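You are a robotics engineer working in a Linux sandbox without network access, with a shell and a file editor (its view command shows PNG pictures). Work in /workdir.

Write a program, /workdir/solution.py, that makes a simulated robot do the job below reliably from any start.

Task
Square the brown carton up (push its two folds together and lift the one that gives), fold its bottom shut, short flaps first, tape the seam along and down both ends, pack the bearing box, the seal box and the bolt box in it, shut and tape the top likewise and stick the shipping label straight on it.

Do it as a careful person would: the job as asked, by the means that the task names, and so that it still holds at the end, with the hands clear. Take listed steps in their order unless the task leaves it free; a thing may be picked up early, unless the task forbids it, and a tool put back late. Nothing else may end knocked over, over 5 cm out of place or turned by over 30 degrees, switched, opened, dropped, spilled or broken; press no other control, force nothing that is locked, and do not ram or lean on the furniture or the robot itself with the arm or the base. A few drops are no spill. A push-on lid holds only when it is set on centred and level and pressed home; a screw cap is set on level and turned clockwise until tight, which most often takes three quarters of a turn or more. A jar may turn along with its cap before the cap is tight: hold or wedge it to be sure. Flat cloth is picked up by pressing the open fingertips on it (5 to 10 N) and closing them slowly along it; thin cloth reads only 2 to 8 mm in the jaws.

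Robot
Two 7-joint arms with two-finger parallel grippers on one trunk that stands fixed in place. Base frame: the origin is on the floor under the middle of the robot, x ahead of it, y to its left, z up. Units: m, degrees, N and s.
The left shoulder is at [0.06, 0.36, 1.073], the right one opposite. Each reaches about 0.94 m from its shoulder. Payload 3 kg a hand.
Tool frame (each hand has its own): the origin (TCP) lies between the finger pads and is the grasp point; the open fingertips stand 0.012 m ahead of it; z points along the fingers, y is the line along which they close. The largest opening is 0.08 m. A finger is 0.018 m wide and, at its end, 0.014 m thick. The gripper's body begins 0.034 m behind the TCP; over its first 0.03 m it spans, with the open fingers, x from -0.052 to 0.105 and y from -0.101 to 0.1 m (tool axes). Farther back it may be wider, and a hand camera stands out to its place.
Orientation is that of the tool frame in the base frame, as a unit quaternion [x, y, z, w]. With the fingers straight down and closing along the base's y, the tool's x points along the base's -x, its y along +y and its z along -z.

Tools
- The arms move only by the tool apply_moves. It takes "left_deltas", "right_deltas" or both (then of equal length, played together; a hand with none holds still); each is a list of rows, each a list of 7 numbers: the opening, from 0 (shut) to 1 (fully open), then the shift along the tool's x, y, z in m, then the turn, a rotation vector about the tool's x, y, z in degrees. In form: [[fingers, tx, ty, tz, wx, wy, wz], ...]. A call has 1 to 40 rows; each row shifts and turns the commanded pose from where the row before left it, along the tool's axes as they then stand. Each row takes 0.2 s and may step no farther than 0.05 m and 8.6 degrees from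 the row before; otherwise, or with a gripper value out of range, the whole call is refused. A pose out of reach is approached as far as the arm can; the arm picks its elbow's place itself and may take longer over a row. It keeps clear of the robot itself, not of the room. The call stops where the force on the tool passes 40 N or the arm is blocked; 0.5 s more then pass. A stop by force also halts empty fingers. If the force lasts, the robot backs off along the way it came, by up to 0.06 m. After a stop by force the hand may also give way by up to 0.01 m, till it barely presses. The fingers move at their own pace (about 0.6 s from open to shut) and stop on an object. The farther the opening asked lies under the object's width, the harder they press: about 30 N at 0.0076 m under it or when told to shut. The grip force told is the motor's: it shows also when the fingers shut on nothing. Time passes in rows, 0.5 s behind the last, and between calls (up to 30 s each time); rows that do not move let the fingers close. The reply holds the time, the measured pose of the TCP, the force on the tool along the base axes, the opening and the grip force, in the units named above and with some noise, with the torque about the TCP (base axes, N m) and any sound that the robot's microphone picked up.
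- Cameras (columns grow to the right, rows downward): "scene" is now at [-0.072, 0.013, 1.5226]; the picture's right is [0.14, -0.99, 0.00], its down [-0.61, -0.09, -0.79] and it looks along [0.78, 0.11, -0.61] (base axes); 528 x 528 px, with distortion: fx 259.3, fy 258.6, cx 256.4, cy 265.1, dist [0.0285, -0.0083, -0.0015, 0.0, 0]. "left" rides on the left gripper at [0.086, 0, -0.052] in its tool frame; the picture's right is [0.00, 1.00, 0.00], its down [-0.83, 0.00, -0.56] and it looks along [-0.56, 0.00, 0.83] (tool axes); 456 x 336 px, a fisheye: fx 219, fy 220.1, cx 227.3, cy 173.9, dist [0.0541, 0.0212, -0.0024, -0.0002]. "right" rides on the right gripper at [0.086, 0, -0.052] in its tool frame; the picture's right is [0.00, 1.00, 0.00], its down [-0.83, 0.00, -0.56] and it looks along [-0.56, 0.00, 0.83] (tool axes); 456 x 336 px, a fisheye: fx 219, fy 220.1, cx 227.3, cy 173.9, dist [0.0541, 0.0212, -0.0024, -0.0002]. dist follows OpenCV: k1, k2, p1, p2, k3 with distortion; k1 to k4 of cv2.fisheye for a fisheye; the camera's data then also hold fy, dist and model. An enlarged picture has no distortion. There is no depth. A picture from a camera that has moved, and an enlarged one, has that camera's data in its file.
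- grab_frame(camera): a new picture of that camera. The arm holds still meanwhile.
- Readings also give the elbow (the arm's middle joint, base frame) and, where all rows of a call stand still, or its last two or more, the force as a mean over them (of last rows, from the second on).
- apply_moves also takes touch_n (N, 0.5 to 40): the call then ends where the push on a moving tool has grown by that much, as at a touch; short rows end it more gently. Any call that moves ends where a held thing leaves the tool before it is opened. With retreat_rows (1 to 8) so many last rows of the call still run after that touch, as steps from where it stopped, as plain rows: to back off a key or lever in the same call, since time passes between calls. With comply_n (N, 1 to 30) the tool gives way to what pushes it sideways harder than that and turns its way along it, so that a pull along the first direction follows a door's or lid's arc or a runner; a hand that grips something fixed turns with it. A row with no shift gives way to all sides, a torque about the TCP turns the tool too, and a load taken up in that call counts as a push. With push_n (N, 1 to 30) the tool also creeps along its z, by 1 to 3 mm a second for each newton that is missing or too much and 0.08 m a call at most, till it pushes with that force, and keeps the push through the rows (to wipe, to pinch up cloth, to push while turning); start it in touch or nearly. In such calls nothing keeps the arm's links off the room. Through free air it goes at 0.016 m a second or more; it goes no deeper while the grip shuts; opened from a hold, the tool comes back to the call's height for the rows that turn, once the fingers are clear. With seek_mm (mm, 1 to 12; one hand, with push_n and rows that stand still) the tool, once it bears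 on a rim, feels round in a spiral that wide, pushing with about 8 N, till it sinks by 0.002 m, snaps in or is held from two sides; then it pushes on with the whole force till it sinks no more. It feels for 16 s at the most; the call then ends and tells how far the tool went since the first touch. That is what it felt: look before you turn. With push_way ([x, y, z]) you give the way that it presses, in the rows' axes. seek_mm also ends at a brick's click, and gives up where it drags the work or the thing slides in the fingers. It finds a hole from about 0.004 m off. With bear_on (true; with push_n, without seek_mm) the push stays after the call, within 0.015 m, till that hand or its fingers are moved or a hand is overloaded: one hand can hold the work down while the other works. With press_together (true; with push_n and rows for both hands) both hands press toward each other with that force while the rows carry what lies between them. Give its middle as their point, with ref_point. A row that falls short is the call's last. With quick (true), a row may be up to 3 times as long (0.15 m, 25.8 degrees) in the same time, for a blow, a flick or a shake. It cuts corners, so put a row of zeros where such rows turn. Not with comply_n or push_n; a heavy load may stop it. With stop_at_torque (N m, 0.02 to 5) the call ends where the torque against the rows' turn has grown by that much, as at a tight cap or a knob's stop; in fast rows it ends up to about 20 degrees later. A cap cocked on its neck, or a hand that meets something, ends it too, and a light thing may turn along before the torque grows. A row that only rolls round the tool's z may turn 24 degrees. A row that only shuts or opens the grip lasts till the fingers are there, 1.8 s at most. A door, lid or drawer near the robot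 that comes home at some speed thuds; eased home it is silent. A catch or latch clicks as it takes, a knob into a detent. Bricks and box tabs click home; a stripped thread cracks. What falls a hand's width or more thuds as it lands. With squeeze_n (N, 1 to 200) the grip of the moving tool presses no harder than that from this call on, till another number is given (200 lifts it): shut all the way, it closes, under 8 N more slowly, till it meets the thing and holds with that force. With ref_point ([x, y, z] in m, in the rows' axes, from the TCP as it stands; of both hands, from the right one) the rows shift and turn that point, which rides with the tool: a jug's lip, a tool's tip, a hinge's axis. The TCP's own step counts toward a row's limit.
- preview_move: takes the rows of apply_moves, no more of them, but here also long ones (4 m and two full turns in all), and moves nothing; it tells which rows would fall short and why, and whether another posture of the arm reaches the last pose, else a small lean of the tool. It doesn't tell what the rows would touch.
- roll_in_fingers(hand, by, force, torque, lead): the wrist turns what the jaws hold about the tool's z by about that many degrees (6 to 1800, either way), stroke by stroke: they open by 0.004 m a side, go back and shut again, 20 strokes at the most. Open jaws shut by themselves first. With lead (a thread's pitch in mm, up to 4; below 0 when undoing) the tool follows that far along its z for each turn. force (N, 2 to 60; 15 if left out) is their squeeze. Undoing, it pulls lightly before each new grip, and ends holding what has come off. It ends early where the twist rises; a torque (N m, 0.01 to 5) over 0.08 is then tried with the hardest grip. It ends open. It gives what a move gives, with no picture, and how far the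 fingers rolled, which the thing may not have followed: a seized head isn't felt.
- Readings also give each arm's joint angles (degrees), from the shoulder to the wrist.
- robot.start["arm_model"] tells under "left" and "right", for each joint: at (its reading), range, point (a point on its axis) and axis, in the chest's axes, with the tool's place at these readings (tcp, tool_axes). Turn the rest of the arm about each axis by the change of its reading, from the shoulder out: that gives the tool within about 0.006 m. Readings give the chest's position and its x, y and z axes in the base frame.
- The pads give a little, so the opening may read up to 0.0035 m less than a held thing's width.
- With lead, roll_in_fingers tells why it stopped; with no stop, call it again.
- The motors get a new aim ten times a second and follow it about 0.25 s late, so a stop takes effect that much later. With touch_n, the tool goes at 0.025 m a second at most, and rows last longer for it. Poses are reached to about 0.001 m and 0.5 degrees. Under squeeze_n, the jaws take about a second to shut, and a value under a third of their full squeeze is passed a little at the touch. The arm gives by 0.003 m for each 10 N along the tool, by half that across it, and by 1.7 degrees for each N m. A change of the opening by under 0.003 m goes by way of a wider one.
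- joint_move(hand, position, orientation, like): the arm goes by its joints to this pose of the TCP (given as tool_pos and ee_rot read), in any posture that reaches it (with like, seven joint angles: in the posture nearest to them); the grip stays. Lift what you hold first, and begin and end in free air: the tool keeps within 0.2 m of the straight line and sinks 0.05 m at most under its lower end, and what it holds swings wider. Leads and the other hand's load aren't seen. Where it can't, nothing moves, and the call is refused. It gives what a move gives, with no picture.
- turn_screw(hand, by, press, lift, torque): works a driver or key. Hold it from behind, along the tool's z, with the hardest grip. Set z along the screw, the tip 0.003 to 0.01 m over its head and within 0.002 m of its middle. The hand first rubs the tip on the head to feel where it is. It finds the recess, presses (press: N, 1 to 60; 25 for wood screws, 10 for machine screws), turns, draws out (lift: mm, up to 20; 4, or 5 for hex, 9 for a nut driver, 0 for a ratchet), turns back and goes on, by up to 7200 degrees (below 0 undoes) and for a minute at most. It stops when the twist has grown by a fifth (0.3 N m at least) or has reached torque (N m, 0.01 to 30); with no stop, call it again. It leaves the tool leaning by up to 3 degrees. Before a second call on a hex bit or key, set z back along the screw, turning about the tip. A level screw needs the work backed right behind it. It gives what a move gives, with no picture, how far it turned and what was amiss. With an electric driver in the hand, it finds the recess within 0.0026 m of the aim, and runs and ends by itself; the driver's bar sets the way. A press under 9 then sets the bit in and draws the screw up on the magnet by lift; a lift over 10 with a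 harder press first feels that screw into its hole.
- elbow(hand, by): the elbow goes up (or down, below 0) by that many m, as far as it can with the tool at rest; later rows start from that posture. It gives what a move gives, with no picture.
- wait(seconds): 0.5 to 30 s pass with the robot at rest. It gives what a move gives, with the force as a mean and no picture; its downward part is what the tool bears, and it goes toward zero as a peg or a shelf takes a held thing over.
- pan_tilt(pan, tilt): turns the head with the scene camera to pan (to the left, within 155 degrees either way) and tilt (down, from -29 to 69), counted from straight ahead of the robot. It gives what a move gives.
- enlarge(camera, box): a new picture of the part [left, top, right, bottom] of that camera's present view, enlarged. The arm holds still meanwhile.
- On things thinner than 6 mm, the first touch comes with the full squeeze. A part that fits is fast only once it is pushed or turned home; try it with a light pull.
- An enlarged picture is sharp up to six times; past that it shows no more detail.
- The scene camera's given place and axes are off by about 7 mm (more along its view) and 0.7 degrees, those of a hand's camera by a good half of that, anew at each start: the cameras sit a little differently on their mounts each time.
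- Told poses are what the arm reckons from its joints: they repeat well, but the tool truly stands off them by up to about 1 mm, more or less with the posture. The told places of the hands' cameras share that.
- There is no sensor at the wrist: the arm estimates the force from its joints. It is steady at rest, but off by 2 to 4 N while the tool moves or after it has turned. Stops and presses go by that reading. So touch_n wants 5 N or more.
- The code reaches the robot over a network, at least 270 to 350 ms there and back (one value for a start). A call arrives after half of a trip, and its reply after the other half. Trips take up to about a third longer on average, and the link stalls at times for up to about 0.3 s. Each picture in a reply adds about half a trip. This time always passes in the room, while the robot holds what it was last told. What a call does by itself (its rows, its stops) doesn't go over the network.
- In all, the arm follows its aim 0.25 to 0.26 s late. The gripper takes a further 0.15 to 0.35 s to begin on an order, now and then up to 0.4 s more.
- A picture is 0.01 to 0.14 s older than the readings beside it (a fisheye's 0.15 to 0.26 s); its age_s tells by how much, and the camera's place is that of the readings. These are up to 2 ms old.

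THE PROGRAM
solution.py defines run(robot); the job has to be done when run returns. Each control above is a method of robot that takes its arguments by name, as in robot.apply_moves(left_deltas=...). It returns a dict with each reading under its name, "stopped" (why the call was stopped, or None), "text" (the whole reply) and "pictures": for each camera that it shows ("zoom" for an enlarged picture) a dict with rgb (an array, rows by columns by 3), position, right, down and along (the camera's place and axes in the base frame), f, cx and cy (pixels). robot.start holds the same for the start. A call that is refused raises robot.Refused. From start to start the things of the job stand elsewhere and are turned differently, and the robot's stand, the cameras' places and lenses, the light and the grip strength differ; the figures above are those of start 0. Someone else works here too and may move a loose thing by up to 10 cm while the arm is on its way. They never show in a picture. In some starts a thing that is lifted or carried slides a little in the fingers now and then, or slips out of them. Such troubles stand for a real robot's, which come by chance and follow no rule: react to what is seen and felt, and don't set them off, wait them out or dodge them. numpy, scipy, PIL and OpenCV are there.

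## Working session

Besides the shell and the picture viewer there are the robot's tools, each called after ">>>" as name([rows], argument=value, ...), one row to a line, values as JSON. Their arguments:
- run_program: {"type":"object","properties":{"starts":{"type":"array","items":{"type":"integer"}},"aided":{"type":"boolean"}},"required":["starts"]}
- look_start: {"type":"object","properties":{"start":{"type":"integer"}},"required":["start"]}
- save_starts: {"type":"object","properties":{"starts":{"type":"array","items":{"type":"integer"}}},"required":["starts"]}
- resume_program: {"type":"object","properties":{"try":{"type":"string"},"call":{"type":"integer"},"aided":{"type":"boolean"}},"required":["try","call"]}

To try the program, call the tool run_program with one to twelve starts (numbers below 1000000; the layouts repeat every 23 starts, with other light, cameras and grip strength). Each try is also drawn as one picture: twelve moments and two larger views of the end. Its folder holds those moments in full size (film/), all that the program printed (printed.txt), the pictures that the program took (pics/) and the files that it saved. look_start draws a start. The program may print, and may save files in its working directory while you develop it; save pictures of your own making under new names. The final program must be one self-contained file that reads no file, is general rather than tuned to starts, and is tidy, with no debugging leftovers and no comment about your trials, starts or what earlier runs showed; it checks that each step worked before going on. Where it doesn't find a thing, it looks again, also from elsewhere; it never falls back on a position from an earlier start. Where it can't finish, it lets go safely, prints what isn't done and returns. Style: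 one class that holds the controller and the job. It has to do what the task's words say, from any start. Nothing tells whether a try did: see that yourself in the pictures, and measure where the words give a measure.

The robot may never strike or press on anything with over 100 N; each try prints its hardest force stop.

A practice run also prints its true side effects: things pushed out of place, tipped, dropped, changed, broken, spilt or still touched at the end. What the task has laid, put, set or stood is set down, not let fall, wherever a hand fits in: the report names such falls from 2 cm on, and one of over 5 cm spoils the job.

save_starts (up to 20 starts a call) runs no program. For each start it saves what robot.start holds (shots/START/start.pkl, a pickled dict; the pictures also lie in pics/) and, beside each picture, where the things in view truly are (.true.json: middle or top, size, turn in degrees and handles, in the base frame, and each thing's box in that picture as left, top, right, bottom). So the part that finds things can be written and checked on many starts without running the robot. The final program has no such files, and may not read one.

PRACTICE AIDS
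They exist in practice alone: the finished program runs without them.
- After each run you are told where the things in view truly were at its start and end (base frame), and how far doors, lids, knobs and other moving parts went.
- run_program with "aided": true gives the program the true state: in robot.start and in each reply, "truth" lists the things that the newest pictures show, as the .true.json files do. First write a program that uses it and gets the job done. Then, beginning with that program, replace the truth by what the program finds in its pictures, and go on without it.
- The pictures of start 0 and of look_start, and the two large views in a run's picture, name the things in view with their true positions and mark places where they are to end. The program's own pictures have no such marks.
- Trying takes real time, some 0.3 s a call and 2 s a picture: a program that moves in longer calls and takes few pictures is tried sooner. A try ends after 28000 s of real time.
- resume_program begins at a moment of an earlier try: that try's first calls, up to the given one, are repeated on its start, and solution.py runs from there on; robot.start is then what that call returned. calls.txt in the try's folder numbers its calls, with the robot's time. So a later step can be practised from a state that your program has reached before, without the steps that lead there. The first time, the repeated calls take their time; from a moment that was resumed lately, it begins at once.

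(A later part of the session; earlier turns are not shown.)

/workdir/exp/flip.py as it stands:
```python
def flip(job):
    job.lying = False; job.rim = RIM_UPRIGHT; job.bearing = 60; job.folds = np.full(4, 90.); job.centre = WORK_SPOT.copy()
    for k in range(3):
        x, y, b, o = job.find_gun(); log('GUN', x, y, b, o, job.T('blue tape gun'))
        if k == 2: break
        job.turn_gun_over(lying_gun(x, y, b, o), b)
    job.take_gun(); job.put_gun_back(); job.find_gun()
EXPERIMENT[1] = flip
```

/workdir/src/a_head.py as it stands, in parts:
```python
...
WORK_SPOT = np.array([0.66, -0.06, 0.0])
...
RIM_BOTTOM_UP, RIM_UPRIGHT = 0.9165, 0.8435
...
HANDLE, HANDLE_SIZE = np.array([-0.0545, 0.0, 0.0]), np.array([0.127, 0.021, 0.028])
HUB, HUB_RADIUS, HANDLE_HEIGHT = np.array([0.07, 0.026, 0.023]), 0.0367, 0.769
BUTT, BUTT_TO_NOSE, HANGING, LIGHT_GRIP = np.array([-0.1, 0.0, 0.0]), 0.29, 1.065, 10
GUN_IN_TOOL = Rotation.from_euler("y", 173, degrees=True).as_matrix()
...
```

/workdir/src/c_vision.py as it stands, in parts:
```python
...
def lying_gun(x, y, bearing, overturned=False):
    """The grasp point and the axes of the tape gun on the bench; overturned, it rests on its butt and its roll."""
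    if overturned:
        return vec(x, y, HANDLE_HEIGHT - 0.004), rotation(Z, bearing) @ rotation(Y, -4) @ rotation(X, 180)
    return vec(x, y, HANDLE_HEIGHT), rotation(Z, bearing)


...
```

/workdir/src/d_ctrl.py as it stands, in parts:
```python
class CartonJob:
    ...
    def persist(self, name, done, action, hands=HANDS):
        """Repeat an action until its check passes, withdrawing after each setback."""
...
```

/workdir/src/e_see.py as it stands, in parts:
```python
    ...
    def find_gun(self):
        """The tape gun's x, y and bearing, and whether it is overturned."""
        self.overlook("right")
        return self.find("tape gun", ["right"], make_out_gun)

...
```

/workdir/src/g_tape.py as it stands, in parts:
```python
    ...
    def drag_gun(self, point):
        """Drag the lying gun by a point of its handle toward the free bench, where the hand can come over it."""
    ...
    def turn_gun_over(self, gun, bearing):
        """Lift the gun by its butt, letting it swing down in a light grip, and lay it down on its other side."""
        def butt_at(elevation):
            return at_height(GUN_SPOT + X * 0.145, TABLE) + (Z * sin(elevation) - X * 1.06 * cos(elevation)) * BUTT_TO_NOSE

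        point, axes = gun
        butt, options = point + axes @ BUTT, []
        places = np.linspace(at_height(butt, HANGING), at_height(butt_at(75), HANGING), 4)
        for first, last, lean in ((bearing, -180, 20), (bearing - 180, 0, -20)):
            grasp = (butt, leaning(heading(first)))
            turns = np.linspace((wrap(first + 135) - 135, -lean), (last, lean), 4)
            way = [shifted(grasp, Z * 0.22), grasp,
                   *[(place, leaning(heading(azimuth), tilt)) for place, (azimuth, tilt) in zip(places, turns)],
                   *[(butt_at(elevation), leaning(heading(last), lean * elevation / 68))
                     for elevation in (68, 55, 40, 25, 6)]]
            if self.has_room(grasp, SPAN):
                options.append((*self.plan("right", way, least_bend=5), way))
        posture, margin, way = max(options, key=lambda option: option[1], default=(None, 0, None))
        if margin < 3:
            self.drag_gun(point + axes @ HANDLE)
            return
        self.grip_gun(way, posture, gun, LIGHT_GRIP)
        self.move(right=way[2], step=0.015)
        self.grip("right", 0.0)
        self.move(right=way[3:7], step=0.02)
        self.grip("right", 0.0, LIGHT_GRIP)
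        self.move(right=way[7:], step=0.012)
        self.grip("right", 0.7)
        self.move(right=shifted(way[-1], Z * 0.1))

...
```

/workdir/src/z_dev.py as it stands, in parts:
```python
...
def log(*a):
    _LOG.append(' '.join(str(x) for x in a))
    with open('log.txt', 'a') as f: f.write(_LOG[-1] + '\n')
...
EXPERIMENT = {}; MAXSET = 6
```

```bash
cd /workdir; sed -i 's/self.plan("right", way, least_bend=5)/self.plan("right", way, least_bend=-10)/' src/g_tape.py; ./build.py --exp exp/flip.py --to 1; for g in "(.724,-.379,10,0)" "(.66,-.36,0,1)"; do echo $g; ALL=1 GUN=$g ./dry.sh 2>&1 | grep -A14 "== 1" | cut -c1-70 |tail -13|grep "plan\|over"; done; ./build.py --exp exp/flip.py --to 1
```

```text
(.724,-.379,10,0)
    plan right [ -69   23   70  119  -26   55 -176] margin 25 cpu 0.4
    plan right [  5   9  -9 120   2  51 -15] margin 25 cpu 0.4
turn_gun_over:1407   marg L54(j4) R32(j7) q4 120/119 q6 47/34 ely 0.28
turn_gun_over:1408   marg L54(j4) R33(j7) q4 120/130 q6 47/37 ely 0.28
turn_gun_over:1409   marg L54(j4) R38(j7) q4 120/92 q6 47/34 ely 0.28 
turn_gun_over:1410   marg L54(j4) R66(j4) q4 120/108 q6 47/34 ely 0.28
turn_gun_over:1411   marg L54(j4) R37(j4) q4 120/110 q6 47/19 ely 0.28
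turn_gun_over:1412   marg L54(j4) R39(j4) q4 120/135 q6 47/19 ely 0.28
turn_gun_over:1413   marg L54(j4) R35(j4) q4 120/137 q6 47/22 ely 0.28
(.66,-.36,0,1)
    plan right [   0   -1    0  135    0   46 -180] margin 25 cpu 0.4
    plan right [ -5  -1   5 135   0  46   0] margin 25 cpu 0.3
turn_gun_over:1407   marg L54(j4) R29(j7) q4 120/136 q6 47/17 ely 0.28
turn_gun_over:1408   marg L54(j4) R29(j7) q4 120/144 q6 47/32 ely 0.28
turn_gun_over:1409   marg L54(j4) R33(j4) q4 120/96 q6 47/32 ely 0.28 
turn_gun_over:1410   marg L54(j4) R65(j6) q4 120/109 q6 47/32 ely 0.28
turn_gun_over:1411   marg L54(j4) R36(j4) q4 120/111 q6 47/15 ely 0.28
turn_gun_over:1412   marg L54(j4) R37(j4) q4 120/137 q6 47/15 ely 0.28
turn_gun_over:1413   marg L54(j4) R35(j4) q4 120/138 q6 47/19 ely 0.28
```

>>> run_program(starts=[0,1,2,3], aided=true)

```text
start 0: the program ran to its end; ended at 49 s after 25 calls; force stops 0; side effects: none; picture: runs/065_start0/film.png
truly, at the start (base frame, m): brown carton middle [0.674, 0.072, 0.742], turned -89.0 degrees; bearing box middle [0.608, 0.341, 0.752], turned -78.0 degrees; brown carton inside top [0.63, 0.071, 0.818], turned -89.0 degrees; seal box middle [0.603, 0.251, 0.75], turned -85.0 degrees; bolt box middle [0.924, 0.163, 0.757], turned -101.0 degrees; shipping label middle [0.768, 0.316, 0.815], turned -56.0 degrees; brown carton back bottom flap middle [0.589, -0.08, 0.751], turned to 0.0 degrees (shut 90.0, open 0.0); brown carton back wall middle [0.678, -0.078, 0.751], turned to 178.0 degrees (shut 90.0, open 0.0); brown carton front bottom flap middle [0.585, 0.07, 0.742], turned to 0.0 degrees (shut 90.0, open 0.0); brown carton left bottom flap middle [0.589, 0.1, 0.748], turned to 0.0 degrees (shut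 90.0, open 0.0); brown carton back top flap middle [0.766, -0.076, 0.751], turned to 0.0 degrees (shut 90.0, open 0.0); label feeder middle [0.79, 0.331, 0.777], turned -56.0 degrees; brown carton left wall middle [0.673, 0.102, 0.748], turned to 2.0 degrees (shut 90.0, open 0.0); brown carton front top flap middle [0.763, 0.074, 0.742], turned to 0.0 degrees (shut 90.0, open 0.0); brown carton left top flap middle [0.758, 0.104, 0.748], turned to 0.0 degrees (shut 90.0, open 0.0)
truly, at the end (base frame, m): brown carton middle [0.674, 0.072, 0.742], turned -89.0 degrees; bearing box middle [0.608, 0.341, 0.752], turned -78.0 degrees; brown carton inside top [0.63, 0.071, 0.818], turned -89.0 degrees; seal box middle [0.603, 0.251, 0.75], turned -85.0 degrees; bolt box middle [0.924, 0.163, 0.757], turned -101.0 degrees; shipping label middle [0.768, 0.316, 0.815], turned -56.0 degrees; blue tape gun middle [0.845, -0.384, 0.769], turned 2.0 degrees; brown carton back bottom flap middle [0.589, -0.08, 0.751], turned to 0.0 degrees (shut 90.0, open 0.0); brown carton front bottom flap middle [0.585, 0.07, 0.742], turned to 0.0 degrees (shut 90.0, open 0.0); brown carton right bottom flap middle [0.593, -0.11, 0.744], turned to -0.0 degrees (shut 90.0, open 0.0); brown carton left bottom flap middle [0.589, 0.1, 0.748], turned to 0.0 degrees (shut 90.0, open 0.0); brown carton back wall middle [0.678, -0.078, 0.751], turned to 178.0 degrees (shut 90.0, open 0.0); brown carton right wall middle [0.678, -0.108, 0.744], turned to 2.0 degrees (shut 90.0, open 0.0); brown carton right top flap middle [0.763, -0.106, 0.744], turned to -0.0 degrees (shut 90.0, open 0.0); brown carton left wall middle [0.673, 0.102, 0.748], turned to 2.0 degrees (shut 90.0, open 0.0); brown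 carton back top flap middle [0.766, -0.076, 0.751], turned to 0.0 degrees (shut 90.0, open 0.0)
truly, parts that move: brown carton back bottom flap turns from 90 (shut) to 0 (open) degrees: 0 at the start, 0 to 0 on the way, 0 at the end; brown carton back wall turns from 90 (shut) to 0 (open) degrees: 178 at the start, 178 to 178 on the way, 178 at the end; brown carton front bottom flap turns from 90 (shut) to 0 (open) degrees: 0 at the start, 0 to 0 on the way, 0 at the end; brown carton left bottom flap turns from 90 (shut) to 0 (open) degrees: 0 at the start, 0 to 0 on the way, 0 at the end; brown carton back top flap turns from 90 (shut) to 0 (open) degrees: 0 at the start, 0 to 0 on the way, 0 at the end; brown carton left wall turns from 90 (shut) to 0 (open) degrees: 2 at the start, 2 to 2 on the way, 2 at the end; brown carton front top flap turns from 90 (shut) to 0 (open) degrees: 0 at the start, 0 to 0 on the way, 0 at the end; brown carton left top flap turns from 90 (shut) to 0 (open) degrees: 0 at the start, 0 to 0 on the way, 0 at the end

start 1: the program ran to its end; ended at 151 s after 63 calls; force stops 0; side effects: none; picture: runs/065_start1/film.png
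truly, at the start (base frame, m): brown carton middle [0.667, 0.076, 0.742], turned -89.0 degrees; bearing box middle [0.609, 0.339, 0.752], turned -65.0 degrees; brown carton inside top [0.622, 0.076, 0.818], turned -89.0 degrees; seal box middle [0.66, 0.25, 0.75], turned -120.0 degrees; bolt box middle [0.894, 0.222, 0.757], turned -91.0 degrees; shipping label middle [0.788, 0.394, 0.815], turned -128.0 degrees; brown carton back wall middle [0.669, -0.074, 0.751], turned to 178.0 degrees (shut 90.0, open 0.0); brown carton back bottom flap middle [0.581, -0.075, 0.751], turned to 0.0 degrees (shut 90.0, open 0.0); brown carton back top flap middle [0.758, -0.072, 0.751], turned to 0.0 degrees (shut 90.0, open 0.0); blue tape gun middle [0.802, -0.325, 0.769], turned 36.0 degrees; brown carton left bottom flap middle [0.582, 0.105, 0.748], turned to 0.0 degrees (shut 90.0, open 0.0); label feeder middle [0.809, 0.378, 0.777], turned -128.0 degrees; brown carton front bottom flap middle [0.578, 0.075, 0.742], turned to 0.0 degrees (shut 90.0, open 0.0); brown carton left wall middle [0.667, 0.106, 0.748], turned to 2.0 degrees (shut 90.0, open 0.0); brown carton front top flap middle [0.756, 0.078, 0.742], turned to 0.0 degrees (shut 90.0, open 0.0); brown carton left top flap middle [0.751, 0.108, 0.748], turned to 0.0 degrees (shut 90.0, open 0.0)
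truly, at the end (base frame, m): bearing box middle [0.609, 0.339, 0.752], turned -65.0 degrees; brown carton inside top [0.622, 0.076, 0.818], turned -89.0 degrees; seal box middle [0.66, 0.25, 0.75], turned -120.0 degrees; bolt box middle [0.894, 0.222, 0.757], turned -91.0 degrees; shipping label middle [0.788, 0.394, 0.815], turned -128.0 degrees; brown carton back bottom flap middle [0.581, -0.075, 0.751], turned to 0.0 degrees (shut 90.0, open 0.0); brown carton right bottom flap middle [0.585, -0.105, 0.744], turned to -0.0 degrees (shut 90.0, open 0.0); brown carton front bottom flap middle [0.578, 0.075, 0.742], turned to 0.0 degrees (shut 90.0, open 0.0); brown carton left bottom flap middle [0.582, 0.105, 0.748], turned to 0.0 degrees (shut 90.0, open 0.0); blue tape gun middle [0.697, -0.344, 0.769], turned 0.0 degrees; brown carton back wall middle [0.669, -0.074, 0.751], turned to 178.0 degrees (shut 90.0, open 0.0); brown carton right wall middle [0.67, -0.104, 0.744], turned to 2.0 degrees (shut 90.0, open 0.0); brown carton left wall middle [0.667, 0.106, 0.748], turned to 2.0 degrees (shut 90.0, open 0.0); brown carton back top flap middle [0.758, -0.072, 0.751], turned to 0.0 degrees (shut 90.0, open 0.0); brown carton front top flap middle [0.756, 0.078, 0.742], turned to 0.0 degrees (shut 90.0, open 0.0); brown carton left top flap middle [0.751, 0.108, 0.748], turned to 0.0 degrees (shut 90.0, open 0.0)
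truly, parts that move: brown carton back wall turns from 90 (shut) to 0 (open) degrees: 178 at the start, 178 to 178 on the way, 178 at the end; brown carton back bottom flap turns from 90 (shut) to 0 (open) degrees: 0 at the start, 0 to 0 on the way, 0 at the end; brown carton back top flap turns from 90 (shut) to 0 (open) degrees: 0 at the start, 0 to 0 on the way, 0 at the end; brown carton left bottom flap turns from 90 (shut) to 0 (open) degrees: 0 at the start, 0 to 0 on the way, 0 at the end; brown carton front bottom flap turns from 90 (shut) to 0 (open) degrees: 0 at the start, 0 to 0 on the way, 0 at the end; brown carton left wall turns from 90 (shut) to 0 (open) degrees: 2 at the start, 2 to 2 on the way, 2 at the end; brown carton front top flap turns from 90 (shut) to 0 (open) degrees: 0 at the start, 0 to 0 on the way, 0 at the end; brown carton left top flap turns from 90 (shut) to 0 (open) degrees: 0 at the start, 0 to 0 on the way, 0 at the end

start 2: the program ran to its end; ended at 147 s after 63 calls; force stops 0; side effects: none; picture: runs/065_start2/film.png
truly, at the start (base frame, m): bearing box middle [0.654, 0.356, 0.752], turned -101.0 degrees; brown carton inside top [0.698, 0.035, 0.818], turned -102.0 degrees; seal box middle [0.601, 0.225, 0.75], turned -121.0 degrees; bolt box middle [0.922, 0.173, 0.757], turned -86.0 degrees; shipping label middle [0.788, 0.367, 0.815], turned -62.0 degrees; brown carton back bottom flap middle [0.625, -0.103, 0.751], turned to 0.0 degrees (shut 90.0, open 0.0); brown carton right bottom flap middle [0.623, -0.133, 0.744], turned to -0.0 degrees (shut 90.0, open 0.0); brown carton back wall middle [0.712, -0.121, 0.751], turned to 178.0 degrees (shut 90.0, open 0.0); brown carton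 front bottom flap middle [0.655, 0.044, 0.742], turned to 0.0 degrees (shut 90.0, open 0.0); brown carton back top flap middle [0.799, -0.139, 0.751], turned to 0.0 degrees (shut 90.0, open 0.0); brown carton left bottom flap middle [0.665, 0.073, 0.748], turned to 0.0 degrees (shut 90.0, open 0.0); brown carton left wall middle [0.748, 0.056, 0.748], turned to 2.0 degrees (shut 90.0, open 0.0)
truly, at the end (base frame, m): bearing box middle [0.654, 0.356, 0.752], turned -101.0 degrees; brown carton inside top [0.698, 0.035, 0.818], turned -102.0 degrees; seal box middle [0.601, 0.225, 0.75], turned -121.0 degrees; bolt box middle [0.922, 0.173, 0.757], turned -86.0 degrees; shipping label middle [0.788, 0.367, 0.815], turned -62.0 degrees; brown carton back bottom flap middle [0.625, -0.103, 0.751], turned to 0.0 degrees (shut 90.0, open 0.0); blue tape gun middle [0.698, -0.344, 0.769], turned 1.0 degrees; brown carton right bottom flap middle [0.623, -0.133, 0.744], turned to -0.0 degrees (shut 90.0, open 0.0); brown carton front bottom flap middle [0.655, 0.044, 0.742], turned to 0.0 degrees (shut 90.0, open 0.0); brown carton left bottom flap middle [0.665, 0.073, 0.748], turned to 0.0 degrees (shut 90.0, open 0.0); brown carton back wall middle [0.712, -0.121, 0.751], turned to 178.0 degrees (shut 90.0, open 0.0); brown carton right wall middle [0.706, -0.15, 0.744], turned to 2.0 degrees (shut 90.0, open 0.0); brown carton left wall middle [0.748, 0.056, 0.748], turned to 2.0 degrees (shut 90.0, open 0.0); brown carton back top flap middle [0.799, -0.139, 0.751], turned to 0.0 degrees (shut 90.0, open 0.0); brown carton front top flap middle [0.829, 0.008, 0.742], turned to 0.0 degrees (shut 90.0, open 0.0); brown carton left top flap middle [0.831, 0.038,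 0.748], turned to 0.0 degrees (shut 90.0, open 0.0)
truly, parts that move: brown carton back bottom flap turns from 90 (shut) to 0 (open) degrees: 0 at the start, 0 to 0 on the way, 0 at the end; brown carton right bottom flap turns from 90 (shut) to 0 (open) degrees: -0 at the start, -0 to -0 on the way, -0 at the end; brown carton back wall turns from 90 (shut) to 0 (open) degrees: 178 at the start, 178 to 178 on the way, 178 at the end; brown carton front bottom flap turns from 90 (shut) to 0 (open) degrees: 0 at the start, 0 to 0 on the way, 0 at the end; brown carton back top flap turns from 90 (shut) to 0 (open) degrees: 0 at the start, 0 to 0 on the way, 0 at the end; brown carton left bottom flap turns from 90 (shut) to 0 (open) degrees: 0 at the start, 0 to 0 on the way, 0 at the end; brown carton left wall turns from 90 (shut) to 0 (open) degrees: 2 at the start, 2 to 2 on the way, 2 at the end; brown carton left top flap turns from 90 (shut) to 0 (open) degrees: 0 at the start, 0 to 0 on the way, 0 at the end

start 3: the program ran to its end; ended at 152 s after 63 calls; force stops 0; side effects: none; picture: runs/065_start3/film.png
truly, at the start (base frame, m): bearing box middle [0.669, 0.358, 0.752], turned -86.0 degrees; brown carton inside top [0.631, 0.051, 0.818], turned -98.0 degrees; seal box middle [0.623, 0.212, 0.75], turned -89.0 degrees; bolt box middle [0.901, 0.151, 0.757], turned -84.0 degrees; shipping label middle [0.76, 0.255, 0.815], turned -98.0 degrees; brown carton back bottom flap middle [0.568, -0.091, 0.751], turned to 0.0 degrees (shut 90.0, open 0.0); brown carton back wall middle [0.656, -0.103, 0.751], turned to 178.0 degrees (shut 90.0, open 0.0); brown carton front bottom flap middle [0.587, 0.057, 0.742],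 turned to 0.0 degrees (shut 90.0, open 0.0); brown carton left bottom flap middle [0.595, 0.086, 0.748], turned to 0.0 degrees (shut 90.0, open 0.0); brown carton back top flap middle [0.744, -0.115, 0.751], turned to 0.0 degrees (shut 90.0, open 0.0); brown carton left wall middle [0.679, 0.075, 0.748], turned to 2.0 degrees (shut 90.0, open 0.0); brown carton front top flap middle [0.764, 0.034, 0.742], turned to 0.0 degrees (shut 90.0, open 0.0); brown carton left top flap middle [0.764, 0.064, 0.748], turned to 0.0 degrees (shut 90.0, open 0.0); blue tape gun middle [0.781, -0.34, 0.769], turned 10.0 degrees
truly, at the end (base frame, m): bearing box middle [0.669, 0.358, 0.752], turned -86.0 degrees; brown carton inside top [0.631, 0.051, 0.818], turned -98.0 degrees; seal box middle [0.623, 0.212, 0.75], turned -89.0 degrees; bolt box middle [0.901, 0.151, 0.757], turned -84.0 degrees; shipping label middle [0.76, 0.255, 0.815], turned -98.0 degrees; brown carton back bottom flap middle [0.568, -0.091, 0.751], turned to 0.0 degrees (shut 90.0, open 0.0); brown carton front bottom flap middle [0.587, 0.057, 0.742], turned to 0.0 degrees (shut 90.0, open 0.0); brown carton right bottom flap middle [0.568, -0.122, 0.744], turned to -0.0 degrees (shut 90.0, open 0.0); brown carton left bottom flap middle [0.595, 0.086, 0.748], turned to 0.0 degrees (shut 90.0, open 0.0); blue tape gun middle [0.695, -0.341, 0.769], turned 1.0 degrees; brown carton back wall middle [0.656, -0.103, 0.751], turned to 178.0 degrees (shut 90.0, open 0.0); brown carton right wall middle [0.652, -0.133, 0.744], turned to 2.0 degrees (shut 90.0, open 0.0); brown carton left wall middle [0.679, 0.075, 0.748], turned to 2.0 degrees (shut 90.0, open 0.0); brown carton back top flap middle [0.744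, -0.115, 0.751], turned to 0.0 degrees (shut 90.0, open 0.0); brown carton front top flap middle [0.764, 0.034, 0.742], turned to 0.0 degrees (shut 90.0, open 0.0); brown carton left top flap middle [0.764, 0.064, 0.748], turned to 0.0 degrees (shut 90.0, open 0.0)
truly, parts that move: brown carton back bottom flap turns from 90 (shut) to 0 (open) degrees: 0 at the start, 0 to 0 on the way, 0 at the end; brown carton back wall turns from 90 (shut) to 0 (open) degrees: 178 at the start, 178 to 178 on the way, 178 at the end; brown carton front bottom flap turns from 90 (shut) to 0 (open) degrees: 0 at the start, 0 to 0 on the way, 0 at the end; brown carton left bottom flap turns from 90 (shut) to 0 (open) degrees: 0 at the start, 0 to 0 on the way, 0 at the end; brown carton back top flap turns from 90 (shut) to 0 (open) degrees: 0 at the start, 0 to 0 on the way, 0 at the end; brown carton left wall turns from 90 (shut) to 0 (open) degrees: 2 at the start, 2 to 2 on the way, 2 at the end; brown carton front top flap turns from 90 (shut) to 0 (open) degrees: 0 at the start, 0 to 0 on the way, 0 at the end; brown carton left top flap turns from 90 (shut) to 0 (open) degrees: 0 at the start, 0 to 0 on the way, 0 at the end
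```

```bash
cd /workdir; for s in 0 1; do grep -v "CAL\|calibr" runs/065_start$s/log.txt | sed 's/ w[0-9N].*//' | cut -c1-200 | tail -n +5; done; grep -h "^GUN\|SEE\|CONF\|HANDLE" runs/065_start[23]/log.txt | sed "s/'box'.*//" | cut -c1-230
```

```text
GUN 0.8229334300527529 -0.3897124794002327 1.379182621837741 0.0 {'name': 'blue tape gun', 'centre': [0.858, -0.371, 0.769], 'size': [0.307, 0.125, 0.058], 'yaw': 1.0, 'tilt': 0, 'foot_top_z': [0.74, 
    plan right [ -29   28   31   97  -16   60 -175] margin 25 cpu 0.3
    plan right [-1 24 -2 97  1 58 -5] margin 25 cpu 0.4
  grip_gun:1326        jm right [ -28   27   29   97  -15   60 -175]
  grip_gun:1327        t39 | r [ 723 -392  850] e[0.  0.4 0.6] F[ 4  0 -4] o64
    CONF 1 tape gun [4. 0.] a1.00
  grip_gun:1329        t42 | r [ 723 -392  769] e[-0.3  0.3  0.3] F[ 2  0 -4] o64
  grip_gun:1330        t46 | r [ 723 -392  769] e[-0.4  0.   0.2] F[ 2 -1 -4] o22
      TEXT ['stopped in row 10 (right hand): the held thing left the tool; the commanded pose is now the measured one']
  turn_gun_over:1407   t48 | r [ 723 -393  889] e[0. 0. 0.] F[ 3 -3 -2] o8
FAILED RuntimeError('stopped in row 10 (right hand): the held thing left the tool; the commanded pose is now the measured one')
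GUN 0.7830764686168852 -0.35898219292343964 36.0914247791048 0.0 {'name': 'blue tape gun', 'centre': [0.802, -0.325, 0.769], 'size': [0.307, 0.125, 0.058], 'yaw': 36.0, 'tilt': 0, 'foot_top_z': [0.74,
    plan right [ -65   58   82   98  -59   79 -189] margin 20 cpu 0.3
    plan right [ -8  21   4 102  -2  57 -40] margin 25 cpu 0.3
  grip_gun:1326        jm right [-10  21   5 102  -2  57 -40]
  grip_gun:1327        t34 | r [ 702 -418  850] e[ 0.2 -0.   1. ] F[ 0 -1  0] o64
    CONF 1 tape gun [ 1. -2.] a1.00
  grip_gun:1329        t37 | r [ 702 -417  769] e[-0.1  0.6 -0.1] F[0 1 0] o64
  grip_gun:1330        t42 | r [ 702 -417  769] e[-0.1  0.5  0. ] F[1 0 0] o22
  turn_gun_over:1407   t46 | r [ 702 -418 1064] e[-0.2 -0.1 -0.5] F[ 0  0 -5] o22
  turn_gun_over:1408   t48 | r [ 702 -418 1065] e[0.1 0.2 0.2] F[ 1  1 -4] o22
  turn_gun_over:1409   t54 | r [ 750 -360 1009] e[ 0.1 -0.5  0.3] F[ 0  2 -5] o22
  turn_gun_over:1410   t55 | r [ 750 -360 1010] e[ 0.3 -0.3  0.9] F[ 0  1 -4] o22
  turn_gun_over:1411   t62 | r [ 559 -360  771] e[-0.1  0.2  0.4] F[-1  0 -2] o22
  turn_gun_over:1412   t64 | r [ 559 -360  770] e[-0.2 -0.2  0.2] F[ 1  0 -2] o56
  turn_gun_over:1413   t65 | r [ 559 -360  870] e[-0.2 -0.3 -0.5] F[ 0  1 -2] o56
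  overlook:967         jm right [-5 25  7 84 -3 84  2]
    SEE 2 tape gun [ 662 -360    0    1] a0.85 err [-0. -1.  0.] cpu 0.5
GUN 0.6616065220046974 -0.35999977690751506 0.07589295643832394 1.0 {'name': 'blue tape gun', 'centre': [0.695, -0.376, 0.767], 'size': [0.307, 0.125, 0.058], 'yaw': 0.0, 'tilt': 176, 'foot_top_z': [0
    plan right [   1   -1   -1  134    0   46 -180] margin 25 cpu 0.4
    plan right [ -6  -1   6 134   0  46   0] margin 25 cpu 0.4
  grip_gun:1326        jm right [  -8    0    8  134    0   46 -180]
  grip_gun:1327        t79 | r [ 562 -360  838] e[0.4 0.1 0.3] F[ 1  1 -2] o64
    CONF! 3 tape gun [-2.  5.] a0.90
  grip_gun:1329        t82 | r [ 562 -360  758] e[-0.1 -0.1  0.1] F[0 2 0] o64
  grip_gun:1330        t86 | r [ 562 -360  758] e[-0.2 -0.2 -0. ] F[0 2 0] o22
  turn_gun_over:1407   t91 | r [ 561 -360 1064] e[-0.4  0.2 -0.7] F[ 0  2 -6] o22
  turn_gun_over:1408   t93 | r [ 562 -360 1065] e[ 0.2 -0.2 -0.4] F[ 0  1 -6] o22
  turn_gun_over:1409   t99 | r [ 750 -360 1009] e[-0.3 -0.  -0.1] F[ 2  0 -3] o22
  turn_gun_over:1410   t101 | r [ 750 -360 1010] e[-0.4 -0.2  1. ] F[1 0 0] o22
  turn_gun_over:1411   t108 | r [ 560 -360  773] e[ 0.7 -0.   2.5] F[ 1 -1  5] o22
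  turn_gun_over:1412   t110 | r [ 560 -360  773] e[0.7 0.1 2.4] F[-1  2  1] o56
  turn_gun_over:1413   t112 | r [ 559 -360  870] e[-0.6 -0.5 -0.4] F[1 0 1] o56
  overlook:967         jm right [-2 25  2 84 -1 83  0]
    SEE 4 tape gun [ 664 -361    0    0] a0.99 err [-0. -1.  0.] cpu 0.5
GUN 0.6635503524995108 -0.3609634073242524 0.14531207983272587 0.0 {'name': 'blue tape gun', 'centre': [0.698, -0.343, 0.769], 'size': [0.307, 0.125, 0.058], 'yaw': 0.0, 'tilt': 0, 'foot_top_z': [0.74
  overlook:967         jm right [-2 25  2 84 -1 83  0]
    SEE 5 tape gun [ 663 -361    0    0] a0.99 err [-1. -1.  0.] cpu 0.5
    plan right [-19  19  21 105  -7  64   5] margin 18 cpu 0.5
  grip_gun:1326        jm right [-18  19  19 105  -7  64   4]
  grip_gun:1327        t122 | r [ 664 -361  850] e[0.  0.  0.6] F[1 0 1] o64
    CONF 6 tape gun [-1. -1.] a1.00
  grip_gun:1329        t124 | r [ 664 -360  769] e[0.2 0.5 0.3] F[0 0 1] o64
  grip_gun:1330        t126 | r [ 664 -360  769] e[0.1 0.5 0. ] F[ 0 -1  1] o22
  pick_gun_up:1353     t127 | r [ 663 -361  794] e[-0.8 -0.4 -0.5] F[ 0  0 -5] o22
  take_gun:1360        t135 | r [ 740 -240 1080] e[-0.2 -0.3 -0.5] F[ 2 -1 -4] o22
    HANDLE 7 [-3.7  2.2  0.6] a0.96 [59.1 -0.1  7.3] [-33.3  17.6  -3.8]
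  lay_gun_down:1417    t143 | r [ 663 -361  793] e[-0.3 -0.1 -0.7] F[ 2  0 -4] o22
  lay_gun_down:1418    t145 | r [ 663 -361  771] e[-0.4 -0.1 -0. ] F[ 0 -1 -2] o22
  lay_gun_down:1419    t146 | r [ 663 -361  771] e[-0.2 -0.2 -0. ] F[0 0 0] o56
  lay_gun_down:1421    t148 | r [ 663 -361  869] e[-0.3 -0.4  0.4] F[1 0 0] o56
  overlook:967         jm right [-16  26  20  84  -8  83   5]
    SEE 8 tape gun [ 663 -362    0    0] a0.98 err [-1. -1.  0.] cpu 0.5
== 2 end t=149.8
    SEE 0 tape gun [ 804 -411    4    0] a0.83 err [-0.  0.  1.] cpu 0.5
GUN 0.8039116716788461 -0.4107747312382803 3.6119666811142768 0.0 {'name': 'blue tape gun', 'centre': [0.837, -0.391, 0.769], 'size': [0.307, 0.125, 0.058], 'yaw': 3.0, 'tilt': 0, 'foot_top_z': [0.74, 0.798], 'handles': [[0.744, -
    CONF 1 tape gun [1. 4.] a1.00
    SEE 2 tape gun [ 665 -360    0    1] a0.78 err [ 0. -1.  0.] cpu 0.5
GUN 0.6652309687899015 -0.3595885528886004 0.26257248623119217 1.0 {'name': 'blue tape gun', 'centre': [0.698, -0.376, 0.767], 'size': [0.307, 0.125, 0.058], 'yaw': 0.0, 'tilt': 176, 'foot_top_z': [0.727, 0.808], 'handles': [[0.60
    CONF 3 tape gun [-1.  4.] a1.00
    SEE 4 tape gun [ 664 -361    0    0] a0.98 err [ 0. -0.  0.] cpu 0.5
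GUN 0.6641296077710648 -0.36147256132341704 0.27923144630987967 0.0 {'name': 'blue tape gun', 'centre': [0.698, -0.344, 0.769], 'size': [0.307, 0.125, 0.058], 'yaw': 0.0, 'tilt': 0, 'foot_top_z': [0.74, 0.798], 'handles': [[0.604,
    SEE 5 tape gun [ 664 -362    1    0] a0.99 err [ 0. -1.  1.] cpu 0.5
    CONF 6 tape gun [-0.  0.] a1.00
    HANDLE 7 [-2.4  1.5  0.8] a0.95 [58.8 -0.3  7.5] [-33.5  17.   -3.3]
    SEE 8 tape gun [ 664 -363    1    0] a0.97 err [-0. -2. -0.] cpu 0.6
    SEE 0 tape gun [ 752 -362   10    0] a0.99 err [ 1. -1.  0.] cpu 0.5
GUN 0.7518165723510006 -0.3620878794387735 10.17478712609175 0.0 {'name': 'blue tape gun', 'centre': [0.781, -0.34, 0.769], 'size': [0.307, 0.125, 0.058], 'yaw': 10.0, 'tilt': 0, 'foot_top_z': [0.74, 0.798], 'handles': [[0.692, -0
    CONF 1 tape gun [ 2. -2.] a1.00
    SEE 2 tape gun [ 664 -358    0    1] a0.88 err [2. 1. 0.] cpu 0.5
GUN 0.6635975121838837 -0.35774994217400324 0.2652376174294181 1.0 {'name': 'blue tape gun', 'centre': [0.695, -0.376, 0.767], 'size': [0.307, 0.125, 0.058], 'yaw': 0.0, 'tilt': 176, 'foot_top_z': [0.727, 0.808], 'handles': [[0.60
    CONF 3 tape gun [-3. -3.] a0.90
    SEE 4 tape gun [ 663 -359    0    0] a0.98 err [ 2. -0.  0.] cpu 0.5
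GUN 0.6625671450161139 -0.3592926521512945 0.362884721179773 0.0 {'name': 'blue tape gun', 'centre': [0.695, -0.342, 0.769], 'size': [0.307, 0.125, 0.058], 'yaw': 0.0, 'tilt': 0, 'foot_top_z': [0.74, 0.798], 'handles': [[0.601, -0
    SEE 5 tape gun [ 662 -359    0    0] a0.97 err [ 1. -0.  0.] cpu 0.5
    CONF 6 tape gun [-1.  1.] a1.00
    HANDLE 7 [-3.2  0.3  1.5] a0.95 [59.5 -0.8  5.5] [-33.1  16.4  -3.7]
    SEE 8 tape gun [ 662 -359    1    0] a0.97 err [ 0.  0. -0.] cpu 0.5
```

```bash
cd /workdir; sed -i 's/0.29, 1.065, 10$/0.29, 1.065, 15/' src/a_head.py; cat > exp/flip.py <<'E'
def flip(job):
    job.lying = False; job.rim = RIM_UPRIGHT; job.bearing = 60; job.folds = np.full(4, 90.); job.centre = WORK_SPOT.copy()
    def see():
        x, y, b, o = job.find_gun(); log('GUN', np.round([x, y, b, o], 3)); return lying_gun(x, y, b, o), b
    job.gun_rest = tuple(job.find_gun()[:3])
    g, b = see(); job.drag_gun(g[0])
    g, b = see(); job.turn_gun_over(g, b)
    g, b = see(); job.drag_gun(g[0] + g[1] @ HANDLE)
    job.persist("putting the tape gun back", lambda: not job.gun_rest, job.fetch_gun_back); see()
EXPERIMENT[1] = flip
E
./build.py --exp exp/flip.py --to 1
```

```text
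(no output)
```

>>> run_program(starts=[0,4], aided=true)

```text
start 0: the program ran to its end; ended at 193 s after 82 calls; force stops 0; side effects: none; picture: runs/066_start0/film.png
truly, at the start (base frame, m): brown carton middle [0.674, 0.072, 0.742], turned -89.0 degrees; bearing box middle [0.608, 0.341, 0.752], turned -78.0 degrees; brown carton inside top [0.63, 0.071, 0.818], turned -89.0 degrees; seal box middle [0.603, 0.251, 0.75], turned -85.0 degrees; bolt box middle [0.924, 0.163, 0.757], turned -101.0 degrees; shipping label middle [0.768, 0.316, 0.815], turned -56.0 degrees; brown carton back bottom flap middle [0.589, -0.08, 0.751], turned to 0.0 degrees (shut 90.0, open 0.0); brown carton back wall middle [0.678, -0.078, 0.751], turned to 178.0 degrees (shut 90.0, open 0.0); brown carton front bottom flap middle [0.585, 0.07, 0.742], turned to 0.0 degrees (shut 90.0, open 0.0); brown carton left bottom flap middle [0.589, 0.1, 0.748], turned to 0.0 degrees (shut 90.0, open 0.0); brown carton back top flap middle [0.766, -0.076, 0.751], turned to 0.0 degrees (shut 90.0, open 0.0); label feeder middle [0.79, 0.331, 0.777], turned -56.0 degrees; brown carton left wall middle [0.673, 0.102, 0.748], turned to 2.0 degrees (shut 90.0, open 0.0); brown carton front top flap middle [0.763, 0.074, 0.742], turned to 0.0 degrees (shut 90.0, open 0.0); brown carton left top flap middle [0.758, 0.104, 0.748], turned to 0.0 degrees (shut 90.0, open 0.0)
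truly, at the end (base frame, m): brown carton middle [0.674, 0.072, 0.742], turned -89.0 degrees; bearing box middle [0.608, 0.341, 0.752], turned -78.0 degrees; brown carton inside top [0.63, 0.071, 0.818], turned -89.0 degrees; seal box middle [0.603, 0.251, 0.75], turned -85.0 degrees; bolt box middle [0.924, 0.163, 0.757], turned -101.0 degrees; shipping label middle [0.768, 0.316, 0.815], turned -56.0 degrees; blue tape gun middle [0.857, -0.372, 0.769], turned 1.0 degrees; brown carton left bottom flap middle [0.589, 0.1, 0.748], turned to 0.0 degrees (shut 90.0, open 0.0); brown carton front bottom flap middle [0.585, 0.07, 0.742], turned to 0.0 degrees (shut 90.0, open 0.0); brown carton left wall middle [0.673, 0.102, 0.748], turned to 2.0 degrees (shut 90.0, open 0.0); brown carton back bottom flap middle [0.589, -0.08, 0.751], turned to 0.0 degrees (shut 90.0, open 0.0); brown carton left top flap middle [0.758, 0.104, 0.748], turned to 0.0 degrees (shut 90.0, open 0.0); brown carton back wall middle [0.678, -0.078, 0.751], turned to 178.0 degrees (shut 90.0, open 0.0); brown carton front top flap middle [0.763, 0.074, 0.742], turned to 0.0 degrees (shut 90.0, open 0.0); brown carton right wall middle [0.678, -0.108, 0.744], turned to 2.0 degrees (shut 90.0, open 0.0); brown carton right bottom flap middle [0.593, -0.11, 0.744], turned to -0.0 degrees (shut 90.0, open 0.0)
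truly, parts that move: brown carton back bottom flap turns from 90 (shut) to 0 (open) degrees: 0 at the start, 0 to 0 on the way, 0 at the end; brown carton back wall turns from 90 (shut) to 0 (open) degrees: 178 at the start, 178 to 178 on the way, 178 at the end; brown carton front bottom flap turns from 90 (shut) to 0 (open) degrees: 0 at the start, 0 to 0 on the way, 0 at the end; brown carton left bottom flap turns from 90 (shut) to 0 (open) degrees: 0 at the start, 0 to 0 on the way, 0 at the end; brown carton back top flap turns from 90 (shut) to 0 (open) degrees: 0 at the start, 0 to 0 on the way, 0 at the end; brown carton left wall turns from 90 (shut) to 0 (open) degrees: 2 at the start, 2 to 2 on the way, 2 at the end; brown carton front top flap turns from 90 (shut) to 0 (open) degrees: 0 at the start, 0 to 0 on the way, 0 at the end; brown carton left top flap turns from 90 (shut) to 0 (open) degrees: 0 at the start, 0 to 0 on the way, 0 at the end

start 4: the program ran to its end; ended at 192 s after 82 calls; force stops 0; side effects: none; picture: runs/066_start4/film.png
truly, at the start (base frame, m): brown carton middle [0.643, 0.066, 0.742], turned -90.0 degrees; bearing box middle [0.713, 0.386, 0.752], turned -73.0 degrees; brown carton inside top [0.599, 0.065, 0.818], turned -90.0 degrees; seal box middle [0.637, 0.227, 0.75], turned -79.0 degrees; bolt box middle [0.897, 0.248, 0.757], turned -80.0 degrees; shipping label middle [0.749, 0.268, 0.815], turned -100.0 degrees; brown carton back bottom flap middle [0.555, -0.085, 0.751], turned to 0.0 degrees (shut 90.0, open 0.0); brown carton front bottom flap middle [0.555, 0.065, 0.742], turned to 0.0 degrees (shut 90.0, open 0.0); brown carton back wall middle [0.644, -0.084, 0.751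], turned to 178.0 degrees (shut 90.0, open 0.0); brown carton left bottom flap middle [0.558, 0.095, 0.748], turned to 0.0 degrees (shut 90.0, open 0.0); brown carton left wall middle [0.643, 0.096, 0.748], turned to 2.0 degrees (shut 90.0, open 0.0); brown carton back top flap middle [0.733, -0.084, 0.751], turned to 0.0 degrees (shut 90.0, open 0.0); label feeder middle [0.775, 0.263, 0.777], turned -100.0 degrees; brown carton front top flap middle [0.732, 0.066, 0.742], turned to 0.0 degrees (shut 90.0, open 0.0); brown carton left top flap middle [0.728, 0.096, 0.748], turned to 0.0 degrees (shut 90.0, open 0.0)
truly, at the end (base frame, m): brown carton middle [0.643, 0.066, 0.742], turned -90.0 degrees; bearing box middle [0.713, 0.386, 0.752], turned -73.0 degrees; brown carton inside top [0.599, 0.065, 0.818], turned -90.0 degrees; seal box middle [0.637, 0.227, 0.75], turned -79.0 degrees; bolt box middle [0.897, 0.248, 0.757], turned -80.0 degrees; shipping label middle [0.749, 0.268, 0.815], turned -100.0 degrees; blue tape gun middle [0.75, -0.342, 0.769], turned 3.0 degrees; brown carton left bottom flap middle [0.558, 0.095, 0.748], turned to 0.0 degrees (shut 90.0, open 0.0); brown carton front bottom flap middle [0.555, 0.065, 0.742], turned to 0.0 degrees (shut 90.0, open 0.0); brown carton left wall middle [0.643, 0.096, 0.748], turned to 2.0 degrees (shut 90.0, open 0.0); brown carton left top flap middle [0.728, 0.096, 0.748], turned to 0.0 degrees (shut 90.0, open 0.0); brown carton front top flap middle [0.732, 0.066, 0.742], turned to 0.0 degrees (shut 90.0, open 0.0); brown carton back bottom flap middle [0.555, -0.085, 0.751], turned to 0.0 degrees (shut 90.0, open 0.0); brown carton back wall middle [0.644, -0.084, 0.751], turned to 178.0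 degrees (shut 90.0, open 0.0); brown carton right wall middle [0.644, -0.115, 0.744], turned to 2.0 degrees (shut 90.0, open 0.0); brown carton right bottom flap middle [0.559, -0.115, 0.744], turned to -0.0 degrees (shut 90.0, open 0.0)
truly, parts that move: brown carton back bottom flap turns from 90 (shut) to 0 (open) degrees: 0 at the start, 0 to 0 on the way, 0 at the end; brown carton front bottom flap turns from 90 (shut) to 0 (open) degrees: 0 at the start, 0 to 0 on the way, 0 at the end; brown carton back wall turns from 90 (shut) to 0 (open) degrees: 178 at the start, 178 to 178 on the way, 178 at the end; brown carton left bottom flap turns from 90 (shut) to 0 (open) degrees: 0 at the start, 0 to 0 on the way, 0 at the end; brown carton left wall turns from 90 (shut) to 0 (open) degrees: 2 at the start, 2 to 2 on the way, 2 at the end; brown carton back top flap turns from 90 (shut) to 0 (open) degrees: 0 at the start, 0 to 0 on the way, 0 at the end; brown carton front top flap turns from 90 (shut) to 0 (open) degrees: 0 at the start, 0 to 0 on the way, 0 at the end; brown carton left top flap turns from 90 (shut) to 0 (open) degrees: 0 at the start, 0 to 0 on the way, 0 at the end
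```

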